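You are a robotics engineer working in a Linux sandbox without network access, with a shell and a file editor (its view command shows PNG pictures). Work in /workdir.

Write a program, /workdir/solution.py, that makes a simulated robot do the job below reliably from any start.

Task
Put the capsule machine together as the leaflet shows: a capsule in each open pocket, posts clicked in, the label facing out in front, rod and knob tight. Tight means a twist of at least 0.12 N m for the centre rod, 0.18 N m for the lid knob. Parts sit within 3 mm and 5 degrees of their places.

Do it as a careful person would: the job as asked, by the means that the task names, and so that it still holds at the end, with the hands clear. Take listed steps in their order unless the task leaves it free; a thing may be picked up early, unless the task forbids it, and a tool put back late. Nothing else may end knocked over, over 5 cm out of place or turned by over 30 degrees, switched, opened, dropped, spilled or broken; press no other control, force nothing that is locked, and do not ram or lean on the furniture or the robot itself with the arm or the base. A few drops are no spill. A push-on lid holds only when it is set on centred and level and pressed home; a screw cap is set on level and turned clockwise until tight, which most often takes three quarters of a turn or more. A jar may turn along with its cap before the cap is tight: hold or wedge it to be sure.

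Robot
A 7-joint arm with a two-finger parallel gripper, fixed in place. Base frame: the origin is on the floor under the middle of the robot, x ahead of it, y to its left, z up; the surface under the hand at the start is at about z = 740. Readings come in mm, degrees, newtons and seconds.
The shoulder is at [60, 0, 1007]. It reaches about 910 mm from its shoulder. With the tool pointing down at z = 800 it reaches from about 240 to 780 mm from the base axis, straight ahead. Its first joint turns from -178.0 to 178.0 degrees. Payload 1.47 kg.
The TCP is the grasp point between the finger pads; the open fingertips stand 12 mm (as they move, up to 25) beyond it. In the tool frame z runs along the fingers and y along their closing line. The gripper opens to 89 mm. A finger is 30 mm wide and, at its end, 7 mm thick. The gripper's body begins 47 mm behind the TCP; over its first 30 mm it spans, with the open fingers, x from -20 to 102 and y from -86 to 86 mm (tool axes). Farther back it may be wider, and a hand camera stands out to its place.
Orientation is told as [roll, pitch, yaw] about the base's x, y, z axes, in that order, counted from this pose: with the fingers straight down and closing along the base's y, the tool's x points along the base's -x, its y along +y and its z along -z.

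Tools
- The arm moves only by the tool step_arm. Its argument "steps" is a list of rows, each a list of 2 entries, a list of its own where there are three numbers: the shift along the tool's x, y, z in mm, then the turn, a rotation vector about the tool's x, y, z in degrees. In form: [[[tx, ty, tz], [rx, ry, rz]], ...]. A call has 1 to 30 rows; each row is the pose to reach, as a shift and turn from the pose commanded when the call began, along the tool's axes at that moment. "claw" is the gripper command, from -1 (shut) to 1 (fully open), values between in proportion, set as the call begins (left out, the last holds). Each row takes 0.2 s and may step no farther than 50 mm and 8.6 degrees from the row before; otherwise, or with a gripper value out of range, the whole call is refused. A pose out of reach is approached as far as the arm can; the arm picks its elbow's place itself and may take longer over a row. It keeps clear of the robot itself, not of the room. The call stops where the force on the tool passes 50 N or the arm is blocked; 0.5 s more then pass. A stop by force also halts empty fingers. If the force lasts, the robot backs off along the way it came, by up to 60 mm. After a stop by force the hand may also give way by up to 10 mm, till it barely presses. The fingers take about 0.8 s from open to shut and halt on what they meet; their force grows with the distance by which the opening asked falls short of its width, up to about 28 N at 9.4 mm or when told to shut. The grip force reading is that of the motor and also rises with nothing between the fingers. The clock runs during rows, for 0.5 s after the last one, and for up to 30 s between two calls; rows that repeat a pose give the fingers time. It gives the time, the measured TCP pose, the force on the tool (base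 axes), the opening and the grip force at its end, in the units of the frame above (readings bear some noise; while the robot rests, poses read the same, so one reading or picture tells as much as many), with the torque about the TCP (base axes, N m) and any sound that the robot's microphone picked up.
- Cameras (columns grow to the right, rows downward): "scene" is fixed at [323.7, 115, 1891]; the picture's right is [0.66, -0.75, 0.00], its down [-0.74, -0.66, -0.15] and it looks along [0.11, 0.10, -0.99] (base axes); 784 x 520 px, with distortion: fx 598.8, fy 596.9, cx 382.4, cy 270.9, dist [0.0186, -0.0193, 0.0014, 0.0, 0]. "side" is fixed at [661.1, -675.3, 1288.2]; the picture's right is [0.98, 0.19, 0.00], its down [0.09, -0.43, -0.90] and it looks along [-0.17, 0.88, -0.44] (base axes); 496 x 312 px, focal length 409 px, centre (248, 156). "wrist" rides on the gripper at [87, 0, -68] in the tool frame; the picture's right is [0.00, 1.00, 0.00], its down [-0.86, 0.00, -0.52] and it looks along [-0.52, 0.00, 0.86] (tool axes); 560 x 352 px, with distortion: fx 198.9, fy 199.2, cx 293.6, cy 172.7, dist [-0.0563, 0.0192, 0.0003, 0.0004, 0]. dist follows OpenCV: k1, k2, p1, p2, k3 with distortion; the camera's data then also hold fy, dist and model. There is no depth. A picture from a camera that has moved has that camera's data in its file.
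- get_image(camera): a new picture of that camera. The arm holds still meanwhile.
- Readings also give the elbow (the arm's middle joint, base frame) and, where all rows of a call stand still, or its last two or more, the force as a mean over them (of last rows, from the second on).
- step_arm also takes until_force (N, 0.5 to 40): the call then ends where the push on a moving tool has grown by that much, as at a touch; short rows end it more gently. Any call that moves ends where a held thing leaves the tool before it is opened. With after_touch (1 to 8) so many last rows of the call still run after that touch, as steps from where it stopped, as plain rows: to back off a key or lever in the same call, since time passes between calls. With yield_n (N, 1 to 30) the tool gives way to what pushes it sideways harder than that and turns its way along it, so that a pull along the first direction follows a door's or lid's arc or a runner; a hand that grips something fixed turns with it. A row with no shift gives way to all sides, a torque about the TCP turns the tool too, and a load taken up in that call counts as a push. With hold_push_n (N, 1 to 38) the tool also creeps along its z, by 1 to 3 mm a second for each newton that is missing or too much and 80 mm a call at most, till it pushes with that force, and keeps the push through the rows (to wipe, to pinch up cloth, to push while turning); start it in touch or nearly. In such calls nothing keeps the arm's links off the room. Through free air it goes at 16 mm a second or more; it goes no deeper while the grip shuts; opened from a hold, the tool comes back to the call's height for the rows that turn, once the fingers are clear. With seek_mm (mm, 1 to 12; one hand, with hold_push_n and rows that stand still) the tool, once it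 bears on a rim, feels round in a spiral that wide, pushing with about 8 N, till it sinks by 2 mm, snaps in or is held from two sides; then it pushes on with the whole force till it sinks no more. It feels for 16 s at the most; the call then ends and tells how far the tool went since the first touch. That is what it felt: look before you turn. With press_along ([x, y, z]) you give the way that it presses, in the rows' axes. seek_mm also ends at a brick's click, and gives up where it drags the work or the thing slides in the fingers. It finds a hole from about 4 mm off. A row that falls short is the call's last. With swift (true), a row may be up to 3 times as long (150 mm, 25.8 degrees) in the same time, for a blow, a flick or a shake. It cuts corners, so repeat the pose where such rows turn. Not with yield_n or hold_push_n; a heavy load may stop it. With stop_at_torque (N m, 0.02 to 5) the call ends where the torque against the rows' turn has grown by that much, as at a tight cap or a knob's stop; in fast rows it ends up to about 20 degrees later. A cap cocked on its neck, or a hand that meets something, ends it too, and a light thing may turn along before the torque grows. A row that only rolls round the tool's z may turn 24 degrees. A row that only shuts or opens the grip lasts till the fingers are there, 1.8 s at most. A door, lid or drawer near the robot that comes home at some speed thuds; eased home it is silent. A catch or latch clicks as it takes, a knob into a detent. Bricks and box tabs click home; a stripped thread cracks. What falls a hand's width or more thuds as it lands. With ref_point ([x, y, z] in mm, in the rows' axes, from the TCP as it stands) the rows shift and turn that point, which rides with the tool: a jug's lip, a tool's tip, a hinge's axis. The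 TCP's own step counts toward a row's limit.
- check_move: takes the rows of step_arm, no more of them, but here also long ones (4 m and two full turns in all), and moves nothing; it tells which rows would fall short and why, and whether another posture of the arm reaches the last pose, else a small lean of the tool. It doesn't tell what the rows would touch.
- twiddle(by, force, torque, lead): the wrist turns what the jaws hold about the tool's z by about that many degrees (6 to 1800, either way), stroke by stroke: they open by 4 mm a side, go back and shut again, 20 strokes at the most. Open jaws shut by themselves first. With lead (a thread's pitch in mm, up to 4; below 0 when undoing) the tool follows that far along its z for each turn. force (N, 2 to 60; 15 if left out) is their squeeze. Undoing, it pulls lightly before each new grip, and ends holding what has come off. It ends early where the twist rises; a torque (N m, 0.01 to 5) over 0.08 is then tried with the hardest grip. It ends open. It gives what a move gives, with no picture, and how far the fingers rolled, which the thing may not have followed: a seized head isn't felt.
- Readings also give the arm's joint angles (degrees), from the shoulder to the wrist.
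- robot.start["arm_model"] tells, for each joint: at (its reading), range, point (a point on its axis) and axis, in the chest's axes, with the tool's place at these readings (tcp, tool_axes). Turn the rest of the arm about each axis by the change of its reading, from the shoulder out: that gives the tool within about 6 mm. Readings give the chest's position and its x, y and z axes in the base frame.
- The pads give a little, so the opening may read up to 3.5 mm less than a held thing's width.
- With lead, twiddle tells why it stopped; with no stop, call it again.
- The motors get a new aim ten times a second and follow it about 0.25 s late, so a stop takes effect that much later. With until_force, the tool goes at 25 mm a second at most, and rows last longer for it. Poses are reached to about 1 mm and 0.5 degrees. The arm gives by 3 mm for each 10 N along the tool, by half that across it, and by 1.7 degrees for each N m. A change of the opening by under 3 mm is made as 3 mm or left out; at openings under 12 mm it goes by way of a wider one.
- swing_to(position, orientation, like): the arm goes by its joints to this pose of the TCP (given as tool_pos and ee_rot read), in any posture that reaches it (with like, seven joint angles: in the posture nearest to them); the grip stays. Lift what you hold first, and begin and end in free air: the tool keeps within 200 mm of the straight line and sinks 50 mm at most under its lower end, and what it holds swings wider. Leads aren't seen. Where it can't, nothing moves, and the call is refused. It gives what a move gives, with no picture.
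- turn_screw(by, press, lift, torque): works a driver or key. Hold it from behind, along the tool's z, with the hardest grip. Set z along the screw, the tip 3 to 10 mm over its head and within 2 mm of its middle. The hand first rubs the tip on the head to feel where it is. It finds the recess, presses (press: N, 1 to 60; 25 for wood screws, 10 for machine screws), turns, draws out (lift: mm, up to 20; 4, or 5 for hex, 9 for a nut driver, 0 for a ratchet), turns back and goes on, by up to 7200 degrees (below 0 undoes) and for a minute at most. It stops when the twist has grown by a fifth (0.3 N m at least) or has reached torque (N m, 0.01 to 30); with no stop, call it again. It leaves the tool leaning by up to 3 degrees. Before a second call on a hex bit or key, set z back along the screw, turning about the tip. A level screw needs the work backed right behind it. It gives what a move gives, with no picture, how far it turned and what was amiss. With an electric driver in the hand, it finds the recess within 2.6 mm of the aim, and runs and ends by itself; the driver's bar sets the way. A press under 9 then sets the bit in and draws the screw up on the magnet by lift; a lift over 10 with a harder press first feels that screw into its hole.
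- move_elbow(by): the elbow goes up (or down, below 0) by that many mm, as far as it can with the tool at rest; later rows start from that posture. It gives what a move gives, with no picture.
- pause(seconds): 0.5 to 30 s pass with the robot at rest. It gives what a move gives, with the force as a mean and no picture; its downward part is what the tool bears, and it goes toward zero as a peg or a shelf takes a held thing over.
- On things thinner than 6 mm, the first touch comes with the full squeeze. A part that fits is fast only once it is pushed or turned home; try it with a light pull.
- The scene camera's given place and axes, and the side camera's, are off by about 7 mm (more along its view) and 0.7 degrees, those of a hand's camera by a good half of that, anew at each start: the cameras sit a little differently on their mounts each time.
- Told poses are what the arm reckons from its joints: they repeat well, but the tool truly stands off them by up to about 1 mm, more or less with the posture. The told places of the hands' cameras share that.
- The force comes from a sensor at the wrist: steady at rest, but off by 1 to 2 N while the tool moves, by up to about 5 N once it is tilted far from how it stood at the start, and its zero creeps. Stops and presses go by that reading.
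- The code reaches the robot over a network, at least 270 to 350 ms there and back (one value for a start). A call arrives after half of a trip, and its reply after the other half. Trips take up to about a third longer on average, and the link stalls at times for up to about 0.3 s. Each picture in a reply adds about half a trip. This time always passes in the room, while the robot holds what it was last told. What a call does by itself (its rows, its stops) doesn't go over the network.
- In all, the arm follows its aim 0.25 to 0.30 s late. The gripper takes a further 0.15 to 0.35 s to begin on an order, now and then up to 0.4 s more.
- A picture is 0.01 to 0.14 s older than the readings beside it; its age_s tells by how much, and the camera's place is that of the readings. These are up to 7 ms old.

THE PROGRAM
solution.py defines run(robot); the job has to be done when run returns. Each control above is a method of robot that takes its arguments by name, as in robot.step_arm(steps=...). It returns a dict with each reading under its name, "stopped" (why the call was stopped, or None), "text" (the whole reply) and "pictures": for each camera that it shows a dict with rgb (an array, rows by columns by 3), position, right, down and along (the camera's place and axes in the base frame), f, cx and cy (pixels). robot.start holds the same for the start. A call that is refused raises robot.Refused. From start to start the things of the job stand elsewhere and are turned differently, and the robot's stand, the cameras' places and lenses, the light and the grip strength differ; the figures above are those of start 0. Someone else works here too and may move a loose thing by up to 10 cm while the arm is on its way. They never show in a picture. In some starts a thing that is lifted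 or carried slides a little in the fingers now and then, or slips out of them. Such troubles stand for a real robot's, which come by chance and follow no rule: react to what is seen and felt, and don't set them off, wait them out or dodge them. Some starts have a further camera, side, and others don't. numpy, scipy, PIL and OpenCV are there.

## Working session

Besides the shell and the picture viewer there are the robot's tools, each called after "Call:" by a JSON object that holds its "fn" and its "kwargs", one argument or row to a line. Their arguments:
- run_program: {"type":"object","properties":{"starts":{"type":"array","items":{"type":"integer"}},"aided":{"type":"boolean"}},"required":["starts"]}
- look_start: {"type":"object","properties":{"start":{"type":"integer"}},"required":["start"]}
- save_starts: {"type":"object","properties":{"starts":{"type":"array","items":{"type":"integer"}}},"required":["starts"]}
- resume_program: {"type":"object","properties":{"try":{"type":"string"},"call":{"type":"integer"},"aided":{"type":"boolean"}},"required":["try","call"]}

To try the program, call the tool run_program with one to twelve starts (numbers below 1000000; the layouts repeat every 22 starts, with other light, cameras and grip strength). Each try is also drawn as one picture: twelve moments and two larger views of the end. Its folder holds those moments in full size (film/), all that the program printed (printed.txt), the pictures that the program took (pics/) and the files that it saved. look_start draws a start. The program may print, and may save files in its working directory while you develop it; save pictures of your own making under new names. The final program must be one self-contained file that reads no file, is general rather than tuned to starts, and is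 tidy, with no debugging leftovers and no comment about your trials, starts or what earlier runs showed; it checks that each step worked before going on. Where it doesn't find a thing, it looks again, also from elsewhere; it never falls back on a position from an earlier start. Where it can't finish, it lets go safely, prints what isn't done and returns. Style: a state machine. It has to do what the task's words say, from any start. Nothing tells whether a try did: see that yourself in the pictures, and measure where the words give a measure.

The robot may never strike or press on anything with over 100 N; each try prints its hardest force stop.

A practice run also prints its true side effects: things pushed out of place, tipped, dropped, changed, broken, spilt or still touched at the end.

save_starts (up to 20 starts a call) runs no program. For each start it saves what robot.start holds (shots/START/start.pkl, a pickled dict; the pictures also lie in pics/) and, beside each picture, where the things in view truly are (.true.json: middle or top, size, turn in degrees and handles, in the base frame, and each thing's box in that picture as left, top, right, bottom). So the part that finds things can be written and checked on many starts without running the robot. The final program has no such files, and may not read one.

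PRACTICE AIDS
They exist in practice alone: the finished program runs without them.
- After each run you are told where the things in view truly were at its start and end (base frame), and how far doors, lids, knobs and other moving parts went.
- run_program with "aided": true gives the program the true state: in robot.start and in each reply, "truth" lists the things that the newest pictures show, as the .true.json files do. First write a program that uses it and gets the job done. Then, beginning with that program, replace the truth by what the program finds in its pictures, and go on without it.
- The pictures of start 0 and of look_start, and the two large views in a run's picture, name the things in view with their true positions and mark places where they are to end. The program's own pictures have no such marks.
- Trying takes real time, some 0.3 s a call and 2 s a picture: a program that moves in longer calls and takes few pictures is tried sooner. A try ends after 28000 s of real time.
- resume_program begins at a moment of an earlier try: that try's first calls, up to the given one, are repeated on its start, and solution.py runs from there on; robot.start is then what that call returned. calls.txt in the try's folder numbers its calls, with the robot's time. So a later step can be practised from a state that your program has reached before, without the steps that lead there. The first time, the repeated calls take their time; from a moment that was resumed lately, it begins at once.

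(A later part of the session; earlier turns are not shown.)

View /workdir/runs/047_start227/film.png

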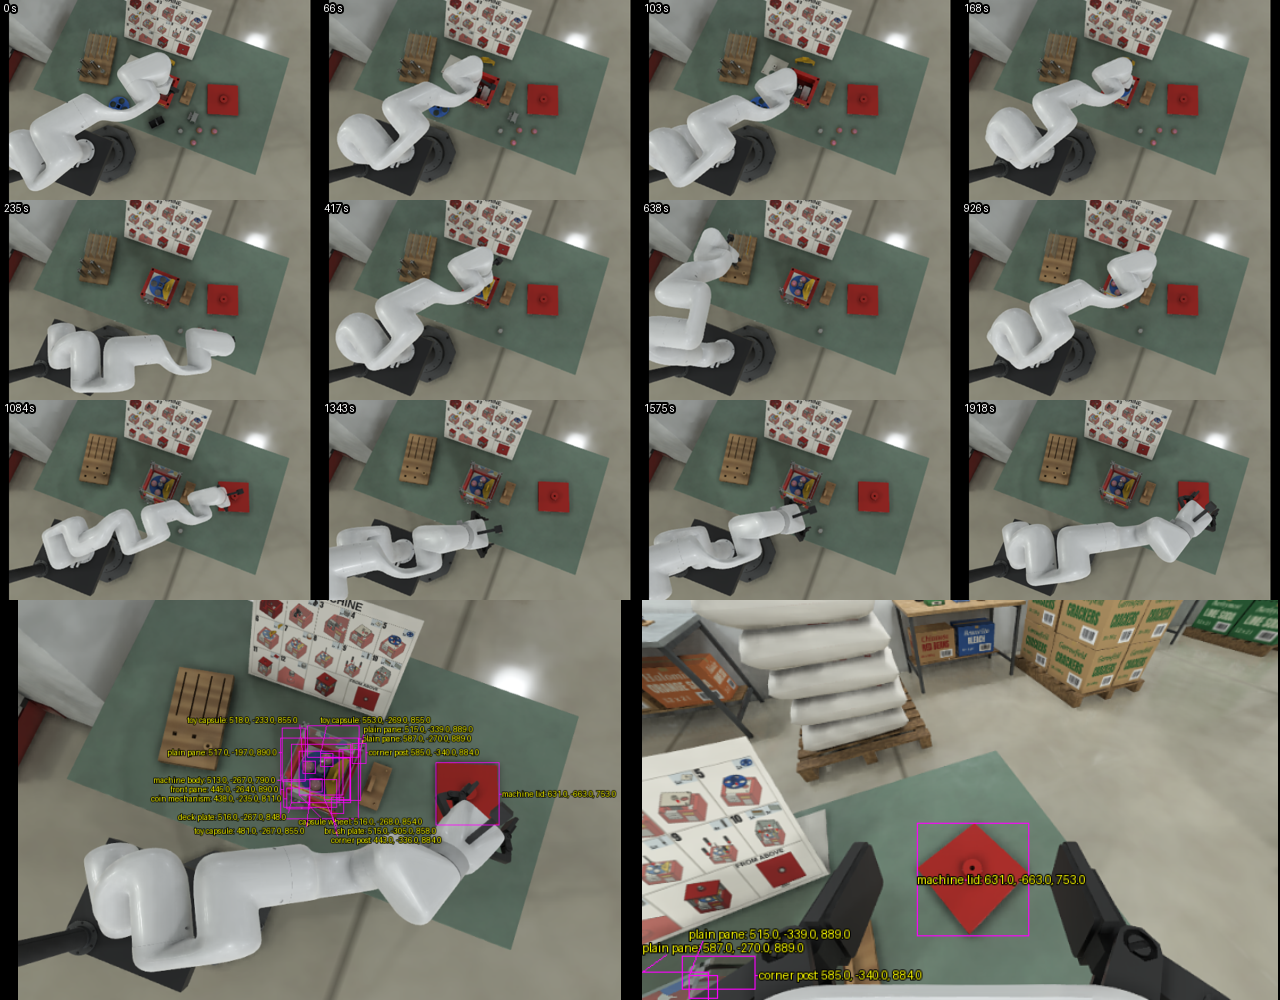

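```bash
cd /workdir && wc -l dev/src/* && sed -n 620,1250p solution.py
```

```text
   100 dev/src/1_geom.py
   261 dev/src/2_models.py
   364 dev/src/3_vision.py
   271 dev/src/4_find.py
   276 dev/src/5_arm.py
   256 dev/src/6_plan.py
  1010 dev/src/7_job.py
  2538 total


def search(picture, shape, poses, span, keep=3, plane=np.eye(3)[:2]):
    """Slides each pose by up to span within plane and returns those that match the picture best."""
    middle = carry(poses[0], [0, 0, shape.height])
    scale = np.linalg.norm(picture.project(middle + plane) - picture.project(middle), axis=1).max()
    count = int(np.clip(span * scale / 1.5, 1, 10))
    steps = np.linspace(-span, span, 2 * count + 1)
    shifts = np.array(list(itertools.product(steps, steps))) @ plane
    moves = (shifts @ picture.pose[:3, :3])[:, None].astype(np.float32)

    def score(image, points, *layer):
        pixels = picture.pixels(points.astype(np.float32) + moves)
        shown = picture.lookup(picture.clear, pixels) > 0
        return np.where(shown, picture.lookup(image, pixels, *layer), 0.3).mean(1)

    ranked = []
    for pose in poses:
        to_camera = inverse(picture.pose) @ pose
        points, directions = (thinned(rows, 100) for rows in visible_edges(picture, shape, pose))
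        if len(points) < 6:
            continue
        normals = outline_in(picture, to_camera, points, directions)[1]
        layer = np.round(np.arctan2(normals[:, 1], normals[:, 0]) / np.pi * DIRECTIONS).astype(int)
        total = score(picture.edge_maps, carry(to_camera, points), layer % DIRECTIONS)
        for colour, painted in shape.paints.items():
            total += 0.6 * score(picture.colours[colour], carry(to_camera, painted))
        ranked.append((total.max(), shifted(pose, shifts[total.argmax()])))
    ranked.sort(key=lambda entry: -entry[0])
    return [pose for _, pose in ranked[:keep]]


def locate(pictures, shape, poses, span, spread=(5, 5, 0, 0, 0, 5), others=(), keep=3):
    """The best fit near any of poses, searched in the first picture, and its quality from 0 to 1."""
    best = poses[0], 0.0
    for start in (poses[0], *search(pictures[0], shape, poses, span, keep)):
        pose, quality = refine(pictures, shape, start, spread, others)
        quality *= colour_worth(pictures, shape, pose, others)
        if quality > best[1]:
            best = pose, quality
    return best


def all_turns(shape, point, z=TABLE):
    """Upright poses at a point that cover every way a thing can be turned."""
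    step = np.clip(500 / shape.radius, 3, 10)
    turns = np.arange(0, 360 / shape.symmetry, step) if shape.symmetry else [0]
    return [frame(point[0], point[1], z, turn) for turn in turns]


def by_view(pictures, point):
    """The pictures that show a point, those that look straightest down on it first."""
    around = np.asarray(point) + [[x, y, 0] for x, y in [(0, 0), *oblong(25, 25)]]

    def badness(picture):
        hidden = 1 - picture.lookup(picture.clear, picture.project(around)).mean()
        return hidden + unit(point - picture.pose[:3, 3])[2]
    return sorted((p for p in pictures if badness(p) < 0), key=badness)


def calibrate(pictures, guesses):
    """Fits the hand camera's correction along with the body's pose; returns that pose and the support."""
    camera, before, fits = pictures[0].camera, pictures[0].camera.correction, []
    for body in guesses:
        camera.correction = before
        for reaches in ((12, 9, 6, 4), (8, 6, 4), (3, 2, 1.5, 1.2, 1.2)):
            views = [(p, *visible_edges(p, BODY, body)) for p in pictures]
            cameras = [inverse(p.pose) @ body for p in pictures]
            values, support = fit_edges(views, lambda v: [inverse(twist(v)) @ c @ twist(v[6:]) for c in cameras],
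                                        (4, 4, 4, 0.4, 0.4, 0.4, 8, 8, 0, 0, 0, 3), reaches)
            camera.correction, body = camera.correction @ twist(values), body @ twist(values[6:])
        fits.append((camera.correction, body, support))
    camera.correction, body, support = max(fits, key=lambda fit: fit[2])
    for picture in pictures:
        vars(picture).pop("clear", None)
    return body, support


def fit_in_hand(picture, shape, held, pinch, doubt, may_sink):
    """A held part's pose in the tool's frame.

    One view tells little along its line of sight. So a move between the pads is believed only
    where it fits clearly better than none, and a slide downward most readily."""
    gripped, axes = picture.tool @ held, picture.tool @ pinch
    axes = axes @ frame(pitch=np.degrees(np.arctan2(axes[2, 0], axes[2, 2])))
    is_broad = shape in (MECHANISM, DECK, WHEEL, BRUSH, LID)
    crosswise = abs(shape.all_edges[:, 3:6] @ held[1, :3]) > 0.5
    drawn = shape if is_broad else shape.drawn_as(shape.all_edges[crosswise & (shape.all_edges[:, 6] == 0)])

    def fit(start, across, down, swing, cost):
        spread = (across, 0.5, down, 0.2, swing, 0.2 * bool(shape.symmetry))
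        pose, quality = refine([picture], drawn, start, spread, axes=axes, reaches=(2, 1.5, 1.2))
        change = inverse(axes) @ pose @ inverse(gripped) @ axes
        cost += abs(np.r_[change[[0, 2], 3], turn_of(change)[1]]) @ [0.02, 0.004, 0.008]
        return pose, quality - doubt * cost

    pose, worth = fit(gripped, 1, 0.5, 0.7, 0) if is_broad else fit(gripped, 0.3, 0.3, 0.1, 0)
    swung = [axes @ frame(pitch=pitch) @ inverse(axes) @ gripped for pitch in range(-30, 31)]
    fits = [fit(start, 0.3 + across, 2 if may_sink else 0.5, swing, 0.03 + 0.12 * max(across, swing))
            for across, (starts, swing) in itertools.product((0, 1), (([gripped], 0.1), (swung, 1)))
            for start in search(picture, drawn, starts, 12, 4, (axes[:3, [0, 2]] * [across, may_sink]).T)]
    slid, slid_worth = max(fits, key=lambda entry: entry[1], default=(pose, 0))
    if shape is not PANE and slid_worth > max(worth, 0.45):
        return inverse(picture.tool) @ slid
    return inverse(picture.tool) @ pose if is_broad and worth > 0.55 else held


# ---------------------------------------------------------------- finding things on the table

ON_TABLE = (5, 5, 0, 0, 0, 5)
ANY_WAY = (5, 5, 5, 8, 8, 8)
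# The height and the least and greatest area of the patch of colour that gives a thing away.
PATCHES = {BODY: (80, 12000, 60000), RACK: (22, 12000, 70000), LID: (12, 9000, 40000),
           WHEEL: (10, 2500, 14000), DECK: (5, 5000, 19000), BRUSH: (19, 1000, 6000),
           STAND: (8, 500, 10000), DRAWER: (30, 1400, 8000), CAPSULE: (24, 80, 1100),
           MECHANISM: (52, 350, 4500), KNOB: (22, 120, 1300)}


def resting_poses(shape, point):
    """The ways in which a thing may lie at a point, and how far a fit may stray from them."""
    if shape is not BRUSH:
        return all_turns(shape, point), ON_TABLE
    leans = [frame(z=z, pitch=pitch) @ frame(z=-19) for z, pitch in ((15, -26), (22, 0), (19, 28))]
    return [pose @ lean for pose in all_turns(shape, point) for lean in leans], ANY_WAY


def table_outline(pictures):
    corners = []
    for picture in pictures:
        mask = cv2.morphologyEx(picture.colours["green"] & picture.clear, cv2.MORPH_OPEN, np.ones((7, 7)))
        for contour in cv2.findContours(mask, cv2.RETR_EXTERNAL, cv2.CHAIN_APPROX_SIMPLE)[0]:
            if cv2.contourArea(contour) > 0.02 * mask.size:
                corners.extend(picture.on_level(contour, TABLE)[:, :2])
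    return cv2.convexHull(np.array(corners, np.float32)) if corners else None


def table_sides(table):
    """The two corners of each side, in the order that has the table on the left; the ends come first."""
    corners = cv2.boxPoints(cv2.minAreaRect(table))
    return sorted(zip(corners, np.roll(corners, -1, 0)), key=lambda side: np.linalg.norm(side[1] - side[0]))


def inside(table, point):
    """How far a point lies within the table's edge."""
    return cv2.pointPolygonTest(table, (float(point[0]), float(point[1])), True)


def sightings(pictures, shape, table, others):
    """Poses and qualities of all that looks like a shape and is none of others, the best first."""
    height, smallest, largest = PATCHES[shape]
    seeds, found = [], []
    for picture in pictures:
        for seed in picture.blobs(next(iter(shape.paints)), TABLE + height, smallest, largest):
            ray = seed + np.arange(-12, 300, 4)[:, None] * unit(picture.pose[:3, 3] - seed)
            if inside(table, seed) > -15 and distance_to(ray, others).min() > 1:
                seeds.append((unit(seed - picture.pose[:3, 3])[2], seed))
    tried = []
    for _, seed in sorted(seeds, key=lambda entry: entry[0])[:12]:
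        views = by_view(pictures, seed)
        if not views or any(np.linalg.norm((seed - point)[:2]) < near for point, near in tried):
            continue
        poses, spread = resting_poses(shape, seed)
        span = 40 if shape is STAND else np.clip(0.25 * shape.radius, 8, 30)
        pose, quality = locate(views, shape, poses, span, spread, others, keep=8 if shape is BRUSH else 3)
        tried.append((seed, max(span / 2, 0.6 * shape.radius * (quality > 0.6))))
        found.append((pose, quality))
    distinct = []
    for pose, quality in sorted(found, key=lambda entry: -entry[1]):
        if all(gap(pose, other)[0] > 20 for other, _ in distinct):
            distinct.append((pose, quality))
    return distinct


def facing_front(pictures, body):
    """Of the body's four look-alike turns, the one with the notch in the front wall."""
    def mismatch(pose):
        notch = Shape(BODY.solids, [outline(oblong(24, 9.5, -30, -70.5), 100, 2)])
        along = abs(notch.edges[:, 3]) > 0.5
        supports = []
        for chosen in (along, ~along):
            part = Shape(BODY.solids, [notch.edges[chosen]])
            supports.append(refine(pictures, part, pose, (0.1, 0.1, 0, 0, 0, 0), reaches=(1.2,))[1])
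        return supports[0] - supports[1]
    return min((body @ frame(yaw=turn) for turn in (0, 90, 180, 270)), key=mismatch)


def find_leaflet(pictures, table, shoulder):
    """The pose of the standing leaflet, from the long straight foot of its white sheet."""
    best = None, 0.4
    for picture in pictures:
        mask = cv2.morphologyEx(picture.colours["pale"] & picture.clear, cv2.MORPH_CLOSE, np.ones((7, 7)))
        for contour in cv2.findContours(mask, cv2.RETR_LIST, cv2.CHAIN_APPROX_SIMPLE)[0]:
            corners = picture.on_level(cv2.approxPolyDP(contour, 3, True), TABLE + 5)
            for a, b in zip(corners, np.roll(corners, 1, 0)):
                if not 140 < np.linalg.norm(b - a) < 450 or min(inside(table, a), inside(table, b)) < 20:
                    continue
                if np.cross(b - a, a - shoulder)[2] < 0:
                    a, b = b, a
                along = unit(b - a)
                yaw = np.degrees(np.arctan2(along[1], along[0]))
                poses = [frame(*middle[:2], TABLE, yaw) for middle in (a + 210 * along, b - 210 * along)]
                views = [picture, *(p for p in pictures if p is not picture)]
                best = max(best, locate(views, LEAFLET, poses, 12), key=lambda entry: entry[1])
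    return best[0]


def label_share(pictures, pane):
    """How much of the label's yellow shows on a pane's -y side, whichever way the pane leans."""
    shares = [0.0]
    for picture, lean in itertools.product(pictures, (-PANE_LEAN, PANE_LEAN)):
        points = carry(pane @ frame(roll=lean), LABEL)
        if unit(picture.pose[:3, 3] - points.mean(0)) @ pane[:3, 1] < -0.25:
            yellow = picture.colours["yellow"] & picture.clear
            shares.append(picture.lookup(yellow, picture.project(points)).mean())
    return max(shares)


def label_match(pictures, pane):
    """How well the label shows where a pose has it: bright from the front and dull from behind."""
    total, points = 0.0, carry(pane, LABEL)
    for picture in pictures:
        front = -unit(picture.pose[:3, 3] - points.mean(0)) @ pane[:3, 1]
        bright, dull = (picture.lookup(picture.colours[colour] & picture.clear, picture.project(points)).mean()
                        for colour in ("yellow", "straw"))
        total += abs(front) * (bright + dull) + front * (3 * bright - dull)
    return total


def mark_match(pictures, shape, pose):
    """How clearly a part's dark mark shows where a pose has it; below zero where it is missing."""
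    total, (*rows, normal, slant) = 0.0, MARKS[shape]
    for picture in pictures:
        if unit(carry(inverse(pose), picture.pose[:3, 3])) @ normal > np.cos(np.radians(slant)):
            light = picture.rgb.sum(2)
            mark, beside = (picture.lookup(light, picture.project(carry(pose, row[:, :3]))) for row in rows)
            total += 0.82 - np.percentile(mark, 15) / (np.median(beside) + 0.01)
    return total


def fit_knob(pictures, pose, others):
    """Slides the knob into its best fit. It is a mirror, so its outline hardly shows once it lies; the
    quality is the share of the sheen nearby that is explained if all that faces one way looks the same."""
    points, normals, facets = KNOB_SURFACE
    areas = [np.maximum(normals @ unit(carry(inverse(pose), eye)), 0)
             * in_sight(carry(pose, points), eye, [(KNOB, pose), *others]) for eye in (p.pose[:3, 3] for p in pictures)]
    for step in (8, 5, 3, 2, 1, 0.5):
        shifts, explained = step * np.array(list(itertools.product((0, -1, 1), (0, -1, 1), [0]))), 0
        for picture, area in zip(pictures, areas):
            seen = picture.lookup(picture.sheen, picture.project(carry(pose, points) + shifts[:, None]), ...)
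            explained += ((seen * area @ facets) ** 2 / (area @ facets + 1)).sum((0, 2))
        pose = shifted(pose, shifts[explained.argmax()])
    middle = carry(pose, KNOB.middle)
    disc = np.array([cell for cell in itertools.product(range(-22, 23), repeat=2) if np.hypot(*cell) < 22])
    nearby = [p.lookup(p.sheen, p.project(middle + disc @ null_space([middle - p.pose[:3, 3]]).T), ...)
              for p in pictures]
    return pose, explained.max() / (np.square(nearby).sum() + 30)


# ---------------------------------------------------------------- finding a part that has fallen

def table_grid(table, pitch, margin):
    low, high = table.min((0, 1)), table.max((0, 1))
    points = itertools.product(np.arange(low[0], high[0], pitch), np.arange(low[1], high[1], pitch), [TABLE])
    return np.array([point for point in points if inside(table, point) > margin])


def grounded(points, things):
    """Points moved up or down to the top of whatever stands there."""
    levels = TABLE + np.arange(208, -1, -2.0)
    columns = np.repeat(np.array(points, float)[:, None], len(levels), 1)
    columns[..., 2] = levels
    solid = distance_to(columns, [thing for thing in things if thing[0] not in (PANE, POST, ROD)], 1) <= 0
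    solid[:, -1] = True
    return columns[np.arange(len(columns)), solid.argmax(1)]


def unexplained(picture, things, table):
    """A picture in which the leaflet and the edges of the table and of the things count as hidden."""
    mask = picture.clear.copy()
< truncated lines 289-355 >
...:
        kernel = np.ones((2 * size - 1, 2 * size - 1))
        return [np.array([cv2.GaussianBlur(cv2.dilate(cv2.blur(layer, (2, 2)), kernel), (0, 0), 0.6 * size)
                          for layer in layers]) for layers in fresh]

    seeds = grounded(seeds, others)
    odds = np.ones(len(seeds))
    for picture, layers in zip(pictures, fresh):
        signs = sum((picture.colours[colour] for colour in shape.paints), layers.max(0))
        odds *= 0.05 + picture.lookup(cv2.GaussianBlur(signs, (0, 0), 4), picture.project(seeds + 8 * UP))
    poses, scores = [], []
    for _ in range(20):
        poses.append(strewn(shape, random.choice(seeds, 4000, p=odds / odds.sum()), random))
        scores.append(match_scores(pictures, maps(3), shape, poses[-1]))
    poses, scores = np.concatenate(poses), np.concatenate(scores)
    for size, keep in ((3, 400), (3, 250), (2, 150), (2, 100), (2, 60), (1, 40), (1, 30), (1, 20), (1, 16)):
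        poses = poses[np.argsort(-scores)[:8 * keep]]
        sunk = distance_to(np.array([carry(pose, thinned(shape.skin, 40)) for pose in poses]), others, 1).min(1)
        poses = poses[np.argsort(sunk < -3 * size, kind="stable")]
        cells = np.round(np.c_[(poses[:, :3, :3] @ shape.middle + poses[:, :3, 3]) / 20, 1.5 * poses[:, :3, 2]])
        poses = poses[np.sort(np.unique(cells, axis=0, return_index=True)[1])[:keep]]
        for _ in range(2):
            brood = jostled(shape, np.repeat(poses, 24, 0), 1.6 * size, random)
            brood[::24] = poses
            scores = match_scores(pictures, maps(size), shape, brood).reshape(-1, 24)
            poses, scores = brood[24 * np.arange(len(poses)) + scores.argmax(1)], scores.max(1)
    return list(poses[np.argsort(-scores)])


def flips(shape, pose):
    """A pose and those turned half round about the part's middle."""
    middle = frame(*shape.middle)
    return [pose @ middle @ frame(yaw=yaw, roll=roll) @ inverse(middle) for roll in (0, 180) for yaw in (0, 180)]


# ---------------------------------------------------------------- the arm

WIDE_OPEN = 88.8
TRAVEL_ROOM = 30.0
UNREACHED = -999.0


class Setback(Exception):
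    """A step did not go as it should."""


class Kinematics:
    """The arm's joints, for many poses at a time."""

    def __init__(self, start):
        model = start["arm_model"]
        chest, tool = np.eye(4), np.eye(4)
        chest[:3] = np.c_[np.transpose(start["chest axes"]), start["chest position"]]
        tool[:3] = np.c_[np.transpose(model["tool_axes"]), model["tcp"]]
        self.tool = chest @ tool
        self.rest, self.limits = np.array(model["at"]), np.array(model["range"])
        self.points = carry(chest, model["point"])
        self.axes = unit(np.array(model["axis"]) @ chest[:3, :3].T)
        self.shoulder = self.points[0]

    def azimuth(self, point):
        return bearing(point - self.shoulder)

    def forward(self, joints):
        """Tool poses, and a point and the direction of each joint's axis."""
        turn, shift = np.tile(np.eye(3), (len(joints), 1, 1)), np.zeros((len(joints), 3))
        points, axes = [], []
        for point, axis, angles in zip(self.points, self.axes, (joints - self.rest).T):
            points.append(turn @ point + shift)
            axes.append(turn @ axis)
            turn = turn @ Rotation.from_rotvec(np.outer(angles, axis), degrees=True).as_matrix()
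            shift = points[-1] - turn @ point
        poses = np.tile(np.eye(4), (len(joints), 1, 1))
        poses[:, :3, :3], poses[:, :3, 3] = turn, shift
        return poses @ self.tool, np.stack(points, 1), np.stack(axes, 1)

    def solve(self, poses, fold=170):
        """Joint angles with the elbow up, and how many degrees they keep from their limits."""
        poses = np.array(poses)
        joints = np.tile([0.0, 20, 0, 100, 0, 60, 0], (len(poses), 1))
        joints[:, 0] = self.azimuth(poses[:, :3, 3] - 200 * poses[:, :3, 2])
        yaws = np.arctan2(-poses[:, 1, 0] - poses[:, 0, 1], poses[:, 1, 1] - poses[:, 0, 0])
        joints[:, 6] = (joints[:, 0] - np.degrees(yaws)) % 360 - 180
        free = [0, 1, 3, 4, 5, 6]
        for _ in range(25):
            now, points, axes = self.forward(joints)
            turn = Rotation.from_matrix(poses[:, :3, :3] @ now[:, :3, :3].transpose(0, 2, 1)).as_rotvec()
            miss = np.c_[(poses - now)[:, :3, 3] / 300, turn]
            if abs(miss).max() < 1e-3:
                break
            slopes = np.dstack([np.cross(axes, now[:, None, :3, 3] - points) / 300, axes])[:, free]
            stiffness = slopes @ slopes.transpose(0, 2, 1) + 1e-4 * np.eye(6)
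            step = np.degrees(np.linalg.solve(stiffness, slopes @ miss[..., None])[..., 0])
            joints[:, free] += step / np.maximum(abs(step).max(1, keepdims=True) / 20, 1)
            joints[:, 3] = np.maximum(joints[:, 3], 28)
        joints[:, 6] = (joints[:, 6] + 180) % 360 - 180
        low, high = self.limits.T.copy()
        low[1], high[3] = -38, fold    # short of the robot's body
        low[[3, 5]] = 33, 2            # and of a stretched elbow and wrist
        margin = np.minimum(joints - low, high - joints).min(1) - 2
        return joints, np.where(abs(miss).max(1) < 3e-3, margin, UNREACHED)

    def room(self, joints, things):
        """Distance from the wrist and the forearm to things and to the table."""
        _, points, axes = self.forward(joints)
        wrist, flange = points[:, 5], points[:, 6]
        middles = np.stack([*(wrist - k * axes[:, 4] for k in range(0, 300, 60)),
                            *(flange - k * axes[:, 6] for k in (0, 50, 100)),
                            *(wrist + k * axes[:, 5] for k in (-40, 40))], 1)
        return np.minimum(distance_to(middles, things), middles[..., 2] - TABLE).min(1) - 55


def joint_path(first, last):
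    return np.linspace(first, last, int(abs((last - first) * [3, 2, 1, 2, 1, 1, 1]).max() / 7) + 2)


def room_for(points, tools, things):
    """For each tool pose, the distance from points that ride on it to things and to the table."""
    tools = np.array(tools)
    moved = points @ tools[:, :3, :3].transpose(0, 2, 1) + tools[:, None, :3, 3]
    return np.minimum(distance_to(moved, things, TRAVEL_ROOM + 5), moved[..., 2] - TABLE).min(1)


class Arm:
    def __init__(self, robot):
        self.robot = robot
        self.kinematics = Kinematics(robot.start)
        self.gripped = 0.0    # the width of the part that is being carried
        self.sounds = ""
        self.is_wary = False    # things may not be where they are believed to be
        self.take_note(robot.start)
        self.aim = self.pose    # the commanded pose, from which rows count
        self.camera = Camera(inverse(self.pose) @ Picture(robot.start["pictures"]["wrist"], Camera()).told)

    def take_note(self, reply):
        self.reply = reply
        self.pose = frame(*reply["tool_pos"], *reply["ee_rot"][::-1]) @ POINT_DOWN
        self.joints = np.array(reply["joint angles"])
        self.opening = reply["gripper_width"]
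        self.stopped = reply["stopped"] or ""
        self.sounds += " ".join(line for line in reply["text"].splitlines() if line.startswith("heard"))
        if self.gripped and ("left the tool" in self.stopped or self.opening < 0.4 * self.gripped):
            self.gripped, self.aim = 0.0, self.pose
            raise Setback("it slipped out of the fingers")

    def picture(self):
        return Picture(self.robot.get_image(camera="wrist")["pictures"]["wrist"], self.camera, self.opening)

    def follow(self, poses, opening=None, **options):
        """Goes through poses and tells whether it got to the last without being stopped."""
        if opening is not None:
            options["claw"] = float(np.clip(2 * opening / WIDE_OPEN - 1, -1, 1))
        for first in range(0, len(poses), 30):
            changes = [inverse(self.aim) @ pose for pose in poses[first:first + 30]]
            rows = [[change[:3, 3].round(3).tolist(), turn_of(change).round(3).tolist()] for change in changes]
            self.take_note(self.robot.step_arm(steps=rows, **options))
            self.aim = self.aim @ changes[-1]
            distance, angle = gap(self.aim, self.pose)
            if self.stopped or "hold_push_n" in options or distance > 5 or angle > 3:
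                self.aim = self.pose
                return False
        return True

    def move(self, target, step=25.0, **options):
        return self.follow(between(self.aim, target, step, 6), **options)

    def set_jaws(self, opening):
        self.follow([self.aim], opening)

    def call(self, control, **arguments):
        self.take_note(getattr(self.robot, control)(**arguments))
        self.aim = self.pose

    def torque_about(self, axis):
        """The torque on the tool about the upright line through a pose."""
        lever = (self.pose - axis)[:3, 3] / 1000
        return self.reply["moment"][2] + np.cross(lever, self.reply["ft_force"])[2]

    def swing(self, joints, target, leg=70):
        """Goes by the joints, in legs short enough to stay near the straight line."""
        legs = int(abs(joints[0] - self.joints[0]) // leg) + 1
        stations = np.linspace(self.joints, joints, legs + 1)[1:]
        for station, pose in zip(stations, [*self.kinematics.forward(stations)[0][:-1], target]):
            try:
                self.call("swing_to", position=pose[:3, 3].tolist(), orientation=angles_of(pose @ POINT_DOWN),
                          like=station.tolist())
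            except self.robot.Refused:
                return False
            if self.stopped or gap(pose, self.pose)[0] > 8:
                return False
            self.aim = pose
        return True

    def glide(self, joints, target):
        """Goes the way of a swing, but gently, row by row."""
        first = self.posture_at(self.aim)
        poses = [*self.kinematics.forward(joint_path(first, joints))[0][1:-1], target]
        return self.follow([row for a, b in zip([self.aim, *poses], poses) for row in between(a, b, 35, 8)])

    def lift_elbow(self):
        """Long runs of rows can leave the elbow low at one side, where the arm moves poorly."""
        usual, margin = self.kinematics.solve([self.pose])
        now, high = self.kinematics.forward(np.vstack([self.joints, usual]))[1][:, 3, 2]
        if margin[0] > UNREACHED and high > now + 15:
            self.call("move_elbow", by=high - now)

    def unwind(self):
        """Takes the usual posture, high up, where the arm has come round to one side."""
        if abs(self.joints[2]) > 25:
            self.rise_to(TABLE + 350)
            self.swing(self.kinematics.solve([self.aim])[0][0], self.aim, leg=360)

    def rise_aslant(self, things, load=np.zeros((0, 3))):
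        """Rises, shifts and sets the hand upright in the way that keeps clearest of things and the joints' limits."""
        points = np.vstack([hand(self.opening).skin, load])
        upright = frame(*self.aim[:3, 3], yaw_of(self.aim @ POINT_DOWN)) @ POINT_DOWN
        shifts = [np.zeros(3), *(reach * heading(k) for reach in (50, 100) for k in range(0, 360, 45))]
        best = -np.inf, []
        for pose, shift, rise in itertools.product([self.aim, *between(self.aim, upright, 1, 15)], shifts, (10, 100)):
            corner = shifted(pose, shift + rise * UP)
            way = between(self.aim, corner, 20, 6) + between(corner, shifted(pose, shift + 120 * UP), 20, 6)
            joints, margins = self.kinematics.solve(way)
            room = min(room_for(points, way, things).min(), self.kinematics.room(joints, things).min())
            worth = np.minimum(margins, 8).mean() + min(margins[-1], 12) + 10 * min(room, 15)
            best = (worth, way) if worth > best[0] else best
        self.follow(best[1], until_force=10)

    def posture_at(self, pose):
        """Joint angles for a pose near the present one."""
        (joints,), (margin,) = self.kinematics.solve([pose])
        joints[6] += 360 * np.round((self.joints[6] - joints[6]) / 360)
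        return joints if margin > UNREACHED and abs(joints - self.joints).max() < 75 else self.joints

    def raised(self, pose, level):
        """A pose lifted to a level and drawn in as far as the reach demands, with its joints."""
        inward = -heading(self.kinematics.azimuth(pose[:3, 3]))
        lift = max(level - pose[2, 3], 0)
        poses = [shifted(pose, lift * UP + k * inward) for k in np.r_[0:lift + 11:10, -10:-60:-10]]
        joints, margin = self.kinematics.solve(poses)
        reached = margin > np.clip(self.kinematics.solve([pose])[1][0] - 2, UNREACHED, -1)
        first = np.argmax(reached)
        return (poses[first], joints[first]) if reached[first] else None

    def rise_to(self, level):
        higher = self.raised(self.aim, min(level, TABLE + 450))
        if higher:
            self.move(higher[0])
        self.lift_elbow()

    def travel(self, target, things, load=np.zeros((0, 3))):
        """Goes to a pose over the things, as low as leaves room for the arm, the hand and its load."""
        skin = hand(self.opening).skin
        points = np.vstack([skin, load])

        def is_free(riders, a, b, wanted):
            room = room_for(riders, [a, *between(a, b, 15, 5)], things)
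            return room.min() > min(room[0], room[-1], wanted) - 1.5

        distance, angle = gap(self.aim, target)
        if distance < 120 and angle < 30 and is_free(points, self.aim, target, 15):
            near = abs(self.kinematics.solve([target])[0][0, 6] - self.joints[6]) < 90
            if near and self.move(target):
                return
        start, end, last = self.aim, None, None
        for level in min(self.aim[2, 3], target[2, 3]) + np.arange(0, 450, 25):
            start = (self.raised(self.aim, level) or [start])[0]
            end, last = self.raised(target, level) or (end, last)
            if end is None:
                continue
            path = joint_path(self.posture_at(start), last)
            room = np.minimum(room_for(points, self.kinematics.forward(path)[0], things),
                              self.kinematics.room(path, things) + 15)
            wanted = min(room[0] - 2, TRAVEL_ROOM) if start[2, 3] > TABLE + 380 else TRAVEL_ROOM
            if room.min() > wanted and is_free(skin, end, target, 0):
                break
        else:
            self.rise_to(self.aim[2, 3] + 80)
            raise Setback("there is no free way for the arm")
        if gap(self.aim, start)[0] > 1 and not self.move(start, 35):
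            reason = self.stopped or "it is at the end of its reach"
            self.rise_aslant(things, load)
            raise Setback(f"the arm was stopped as it rose: {reason}")
        usual, other = (self.glide, self.swing) if self.gripped else (self.swing, self.glide)
        if not usual(last, end) and ("force" in self.stopped or "blocked" in self.stopped or not other(last, end)):
            raise Setback(f"the arm was stopped on its way: {self.stopped}")
        self.lift_elbow()
```

```bash
cd /workdir && sed -n 262,276p dev/src/5_arm.py; cat dev/src/6_plan.py
```

```text
        for rise in (0, 50, 100, 160):
            poses = [frame(*(point + rise * UP), yaw + turn, pitch) @ POINT_DOWN @ inverse(sight)
                     for turn, pitch in options]
            for pose, joints, margin in zip(poses, *self.kinematics.solve(poses)):
                if (margin > 3 and joints[3] < 158 and self.kinematics.room(joints[None], things)[0] > 20
                        and room_for(points, [pose], things)[0] > 20
                        and (rise > 100 or all(gap(pose @ self.camera.mount, p.pose)[0] > 60 for p in unlike))):
                    return pose
        raise Setback("there is no place to look from")

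    def look_at(self, point, distance, yaw, things, **options):
        self.travel(self.viewpoint(point, distance, yaw, things, **options), things)
        return self.picture()


# ---------------------------------------------------------------- choosing a grip

class Handling:
    """How a shape is gripped and set in."""

    def __init__(self, widths, floor, catches, holds=(), handle=(0, 0), draw=25, proud=0.0, torque=None):
        self.widths = widths      # the width between the jaws for each yaw of the hand, the best first
        self.floor = floor        # how low on the standing part the fingertips go
        self.catches = catches    # heights over its place at which it may catch on a rim
        self.holds = holds        # pose and width of further grips, for when it lies awkwardly
        self.handle = handle      # where on it the fingers meet
        self.draw = draw          # how far it is first lifted straight up
        self.proud = proud        # how high it stands before it is clicked or screwed home
        self.torque = torque      # the twist, in N m, from which on it is tight


HANDLING = {
    DRAWER: Handling({0: 6, 90: 31.6}, 52, (90, 84, 6),
                     [(frame(z=62), 6), (frame(z=60, yaw=90), 31.6), (frame(z=18, yaw=90), 38.4)]),
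    MECHANISM: Handling({0: 28.6, 180: 28.6}, 41, (58, 50),
                        [(frame(0, 2, 45), 28.6), (frame(0, 2, 7), 28.6), (frame(0, 0, 32, 90), 59),
                         (frame(0, -10, 35, 90), 60)], handle=(0, 2)),
    DECK: Handling({yaw: 20 for yaw in range(0, 360, 90)}, 8, (6,),
                   [(frame(yaw=yaw) @ frame(0, -50, 2.5, roll=90), 5) for yaw in range(0, 360, 90)]),
    WHEEL: Handling({0: 29}, 13, (23, 5), [(frame(0, -48, 5.1, roll=90), 10.2)]),
    BRUSH: Handling({90: 6, 270: 6, 0: 35.4, 180: 35.4}, 22, (13,),
                    [(frame(2, 0, 30), 35.4), (frame(0, 0, 17.7, 90), 37.8), (frame(12, 50, 7), 13),
                     (frame(12, -50, 7), 13)], handle=(2, 0)),
    CAPSULE: Handling({0: 29.5}, 13.5, (10,), [(frame(z=z), 29.5 if z > 18 else 31) for z in (8, 12, 16, 19)]),
    ROD: Handling({0: 7.5}, 132, (52, 45, 37), [(frame(z=92), 7), (frame(z=71), 22)],
                  draw=44, proud=6.3, torque=0.12),
    POST: Handling({0: 18}, 86, (12,), [(frame(z=z), 18) for z in (95, 60, 35)], proud=2.0),
    PANE: Handling({0: 3, 180: 3}, 75, (100,),
                   [(frame(x, 0, z), 3) for x, z in [(0, 88), (-50, 88), (50, 88), *oblong(56, 12, y=44)]]),
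    LID: Handling({yaw: 38 for yaw in range(0, 180, 36)}, 13.5, (38, 7)),
    KNOB: Handling({0: 28}, 4, (12.4,), [(frame(z=z), 28) for z in (17, 8)], proud=4.4, torque=0.18),
}


class Grip:
    """The hand at a hold on a part, with the point of the pads that lies aside and inset from their tip."""

    def __init__(self, shape, hold, width, aside=0.0, inset=0.0, cost=0.0):
        self.width, self.cost = width, cost
        self.wide, self.loose = (width + 11 + 3 * (width > 4), max(width + 7, 14)) if width else (0, 0)
        self.pinch = frame(aside, 0, tip_length(width) - inset)
        self.tool = hold @ POINT_DOWN @ inverse(self.pinch)
        points = carry(inverse(self.tool), shape.skin)
        self.depth = tip_length(width) - points[abs(points[:, 0]) < 25, 2].min()


@lru_cache(maxsize=None)
def grips(shape):
    """All grips that keep the hand clear of the part itself, the most trusted first."""
    handling, found = HANDLING[shape], []
    inset = min(15, (shape.height - handling.floor) / 2)
    tilts = [0] if shape is CAPSULE else range(-60, 61, 5)
    for tilt, (yaw, width) in itertools.product(tilts, handling.widths.items()):
        aside = (15 - inset) * min(1, abs(tilt) / 25)    # a leaning finger holds with its lower corner
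        height = handling.floor + heading(abs(tilt)) @ [inset, 15 - aside, 0]
        cost = 0.15 * abs(tilt) + 2 * (tilt != 0) + 4 * (width != next(iter(handling.widths.values())))
        hold = frame(*handling.handle, height, yaw, tilt)
        found.append(Grip(shape, hold, width, -np.sign(tilt) * aside, inset, cost))
    for (hold, width), turn, tilt, (aside, inset) in itertools.product(
            handling.holds, (0, 180), range(-135, 136, 15), [(0, 13), (0, 7), (0, 3), (-9, 6), (9, 6)]):
        if not turn or shape in (MECHANISM, DECK, WHEEL, BRUSH, PANE):
            cost = 12 + 0.05 * abs(tilt) + 0.2 * abs(aside) - 0.3 * inset + 8 * (inset < 5)
            found.append(Grip(shape, hold @ frame(yaw=turn, pitch=tilt), width, aside, inset, cost))
    clear = [grip for grip in found if shape.distance(carry(grip.tool, hand(grip.wide).skin)).min() > 0.3
             and hand(grip.width + 2).distance(carry(inverse(grip.tool), shape.skin)).min() > 0]
    return sorted(clear, key=lambda grip: grip.cost)


def look_alikes(pose, symmetry):
    if not symmetry and tilt_of(pose) > 3:    # start a round thing from where its y axis is level
        pose = pose @ frame(yaw=np.degrees(np.arctan2(pose[2, 1], pose[2, 0])))
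    return [pose @ frame(yaw=turn) for turn in np.arange(0, 360, 360 / (symmetry or 24))]


def best_station(kinematics, poses, grip, opening, rise, things):
    """Of a part's poses, the one that leaves most room to the hand as it holds, lifts and backs off."""
    best = -np.inf, None
    points = np.vstack([hand(opening).skin, hand(grip.width).skin[::3]])
    tools = np.array(poses) @ grip.tool
    poses = np.array(poses)[(tools[:, 2, :3] @ points.T).min(1) + tools[:, 2, 3] > TABLE + 0.5]
    if not len(poses):
        return best
    paths = np.stack([*(frame(z=k * rise) @ poses @ grip.tool for k in (0, 0.5, 1)),
                      *(poses @ grip.tool @ frame(z=-k * (grip.depth + 20)) for k in (0.3, 0.6, 1))], 1)
    joints, margins = kinematics.solve(paths.reshape(-1, 4, 4))
    for pose, path, angles, margin in zip(poses, paths, joints.reshape(-1, 6, 7), margins.reshape(-1, 6)):
        if margin.min() < -1.5 or np.ptp(angles[:, 6]) > 90:
            continue
        ease = np.interp(margin.min(), [-1.5, 3, 20], [-6, 0.5, 4]) - 0.005 * abs(angles[0, 6])
        if ease + 8 > best[0] and room_for(points, path[:1], things)[0] > 0.5:
            room = min(room_for(points, path, things).min(), kinematics.room(angles, things).min() - 15, 8)
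            if room > 0.5 and ease + room_worth(room) > best[0]:
                best = ease + room_worth(room), pose
    return best


def room_worth(room):
    return np.interp(room, [0, 2, 8], [-4, 4, 8])


def choose_grip(kinematics, shape, options, sources, targets, rise, things):
    """Of some grips, the one that serves best at both ends, with its source and target."""
    best = -np.inf, None
    for grip in options:
        if best[1] and grip.cost > min(best[1][0].cost + 10, 24 - best[0]):
            break
        taking, source = best_station(kinematics, sources, grip, grip.wide, HANDLING[shape].draw, things)
        if taking + 12 - grip.cost > best[0]:
            giving, target = best_station(kinematics, targets, grip, grip.loose, rise, things)
            if taking + giving - grip.cost > best[0]:
                best = taking + giving - grip.cost, (grip, source, target)
    return best[1]


def free_spots(table, shoulder, things, near, count=3):
    """Points on the table with much room round them, in easy reach and not far from a point."""
    grid = table_grid(table, 25, 80)
    room = distance_to(grid + 10 * UP, things, 130)
    reach = np.linalg.norm((grid - shoulder)[:, :2], axis=1)
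    worth = room - 0.08 * np.linalg.norm(grid - near, axis=1) - 0.5 * np.maximum(abs(reach - 560) - 70, 0)
    spots = []
    for _ in range(count):
        spots.append(grid[worth.argmax()])
        worth[np.linalg.norm(grid - spots[-1], axis=1) < 100] = -np.inf
    return spots


def laid_on(shape, point, attitude):
    """The pose in which a part with this attitude rests on a point."""
    points = carry(attitude, shape.skin)
    return shifted(attitude, point - [*points[:, :2].mean(0), points[:, 2].min()])


def flattened(shape, pose, things):
    """The nearest pose in which a part rests level on one of its sides."""
    side = max((*pose[:3, :3].T, *-pose[:3, :3].T), key=lambda axis: axis[2])
    attitude = twist([0, 0, 0, *Rotation.align_vectors([UP], [side])[0].as_rotvec(degrees=True)]) @ pose
    if shape in LYING_PITCH and abs(attitude[2, 2]) < 0.5:
        attitude = frame(yaw=bearing(pose[:3, 2]), pitch=LYING_PITCH[shape])
    return laid_on(shape, grounded([carry(pose, shape.skin).mean(0)], things)[0], attitude)


def fingertips_on(shape):
    """The shut fingers set on a part's top, upright or leaning on one corner."""
    return [Grip(shape, frame(0, 0, shape.height, yaw, tilt), 0, -15 * np.sign(tilt))
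            for tilt in sorted(range(-40, 41, 5), key=abs) for yaw in (0, 180)]


# ---------------------------------------------------------------- sliding a part
# A pane that lies flat is wider than the jaws open. So it is slid part way over the table's edge,
# where one pad gets under it and tips it up about its foot till both fingers get round it.

LEDGE = 21.0    # how far the pane's middle stays within the table's edge
RAISING_LEAN = 45.0
RAISING_WAY = [(116, 15), (112, -7), (88, -8.5), (83, 10)]    # distance and elevation of the lower pad's tip


def ledges(table, shoulder):
    """Points along the table's near edge for the middle of a pane that overhangs it."""
    a, b = min(table_sides(table), key=lambda side: np.linalg.norm(sum(side) / 2 - shoulder[:2]))
    return [carry(frame(*point, TABLE, bearing(b - a)), [0, LEDGE - inside(table, point), 0])
            for point in np.linspace(a, b, 35)[4:-4]]


class Raising:
    """How a pane that lies over the table's edge is tipped up, and how much play that leaves the arm."""
    opening = 34.0

    def __init__(self, kinematics, table, flat, grip, things):
        pivot = frame(*flat[:2, 3], TABLE, bearing(flat[:3, 2]) + 90)
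        left, right = (inside(table, carry(pivot, [x, -PANE.height, 0])) for x in (-48, 48))
        self.grip, self.play = grip, -min(left, right) - 15
        self.pane = pivot @ frame(z=1.5, roll=RAISING_LEAN) @ frame(yaw=180 * (flat[2, 1] < 0))
        tool = self.pane @ grip.tool
        pad = carry(tool, [0, -np.sign(tool[2, 1]) * self.opening / 2, tip_length(self.opening)])
        aside = np.clip(left - right, -48, 48)    # toward the corner that overhangs more
        self.way = [shifted(tool, carry(pivot @ frame(roll=-elevation), [aside, -distance, 0]) - pad)
                    for distance, elevation in RAISING_WAY] + [shifted(tool, aside * pivot[:3, 0])]
        if self.play > 0:
            joints, margins = kinematics.solve([*self.way, tool, tool @ frame(z=-45)])
            points = np.vstack([carry(pose, hand(self.opening).skin) for pose in self.way])
            self.play = min(margins.min(), kinematics.room(joints, things).min() - 15, 90 - np.ptp(joints[:, 6]),
                            distance_to(points, things, 40).min() - 10,
                            *(-2 * inside(table, point) for point in points[points[:, 2] < TABLE + 4]))


class Righting:
    """The same for a pane that leans on something: it is pushed upright by the very top of its back."""
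    opening = 20.0

    def __init__(self, leaning, grip, things):
        self.grip, self.pane = grip, frame(*leaning[:3, 3], yaw_of(leaning))
        turning = np.array([leaning, *between(leaning, self.pane, 1, 4)]) @ frame(z=grip.depth - 5) @ grip.tool
        self.way = [turning[0] @ frame(z=-25), *turning, self.pane @ grip.tool]
        self.play = room_for(hand(self.opening).skin, self.way, [t for t in things if t[0] is not PANE]).min()


def roomy_routes(table, kinematics, things, skin, start, ends):
    """For each of ends, the cost and the route that leave most room to a flat part, the hand and the arm."""
    grid = np.vstack([start, *ends, table_grid(table, 20, 25)])
    points = grid[:, None] + thinned(skin, 100) - start
    points[..., 2] = TABLE + 3
    reach = np.linalg.norm((grid - kinematics.shoulder)[:, :2], axis=1)
    joints = kinematics.solve([frame(*point) @ POINT_DOWN for point in grid])[0]
    room = np.min([distance_to(points, things, 25).min(1), [inside(table, point) / 2 for point in grid],
                   distance_to(grid + 120 * UP, things) - 45, kinematics.room(joints, things),
                   (reach - 240) / 2, (780 - reach) / 2], 0)
    steps = cdist(grid[:, :2], grid[:, :2])
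    weights = (steps < 46) * (steps + 1) * (1 + (np.maximum(25 - room, 0) / 8) ** 4)
    costs, before = dijkstra(weights, indices=0, return_predecessors=True)
    routes = [[index + 1] for index in range(len(ends))]
    for route in routes:
        while before[route[0]] >= 0:
            route.insert(0, before[route[0]])
    return sorted(((costs[route[-1]], grid[route]) for route in routes), key=lambda option: option[0])


def sliding_moves(route, turn=0.0):
    """Moves that take a part along a route and turn it at the end. As it turns it goes round in small
    circles, since the table then holds it back less."""
    corners = [frame(*point[:2]) for point in route]
    corners += [frame(*(route[-1] + 12 * heading(15 * yaw))[:2], yaw=yaw)
                for yaw in np.linspace(0, turn, int(abs(turn) / 2.5))]
    way = [pose for a, b in zip(corners, corners[1:]) for pose in between(a, b, 12, 5)]
    return np.array([corners[0], *way]) @ inverse(corners[0])


def pressing_way(kinematics, moves, point, opening, things):
    """Tool poses that keep the fingertips on a point of a sliding part, for as many of its moves as may be."""
    best = -np.inf, []
    for tilt, yaw in itertools.product((0, 25, -25, 45, -45), range(0, 360, 30 if opening else 15)):
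        tools = moves @ frame(*point, yaw, tilt) @ POINT_DOWN @ frame(15 * np.sign(tilt), 0, -tip_length(opening))
        joints, margins = kinematics.solve(tools, fold=180)
        if margins[:5].min() < 0:
            continue
        room = np.minimum(room_for(hand(opening).skin, frame(z=10) @ tools, things),
                          kinematics.room(joints, things) - 12)
        is_free = (margins > 0) & (room > np.clip(room[0] - 1, 2, 10))
        count = np.argmin([*is_free & (abs(np.diff(joints[:, 6], prepend=joints[0, 6])) < 90), False])
        worth = count - 0.2 * abs(tilt) + 0.5 * min(room[0], 12) + 0.2 * min(margins[0], 10)
        best = (worth, tools[:count]) if count >= min(len(moves), 5) and worth > best[0] else best
    return best[1]


def hindrance(skin, moves, things):
    """How many of a sliding part's moves lead through things, tall ones above all."""
    points, total = np.array([carry(move, thinned(skin, 80)) for move in moves]), 0
    for height, weight in ((3, 1), (28, 5)):
        points[..., 2] = TABLE + height
        total += weight * (distance_to(points, things, 5).min(1) < 3).sum()
    return total
```

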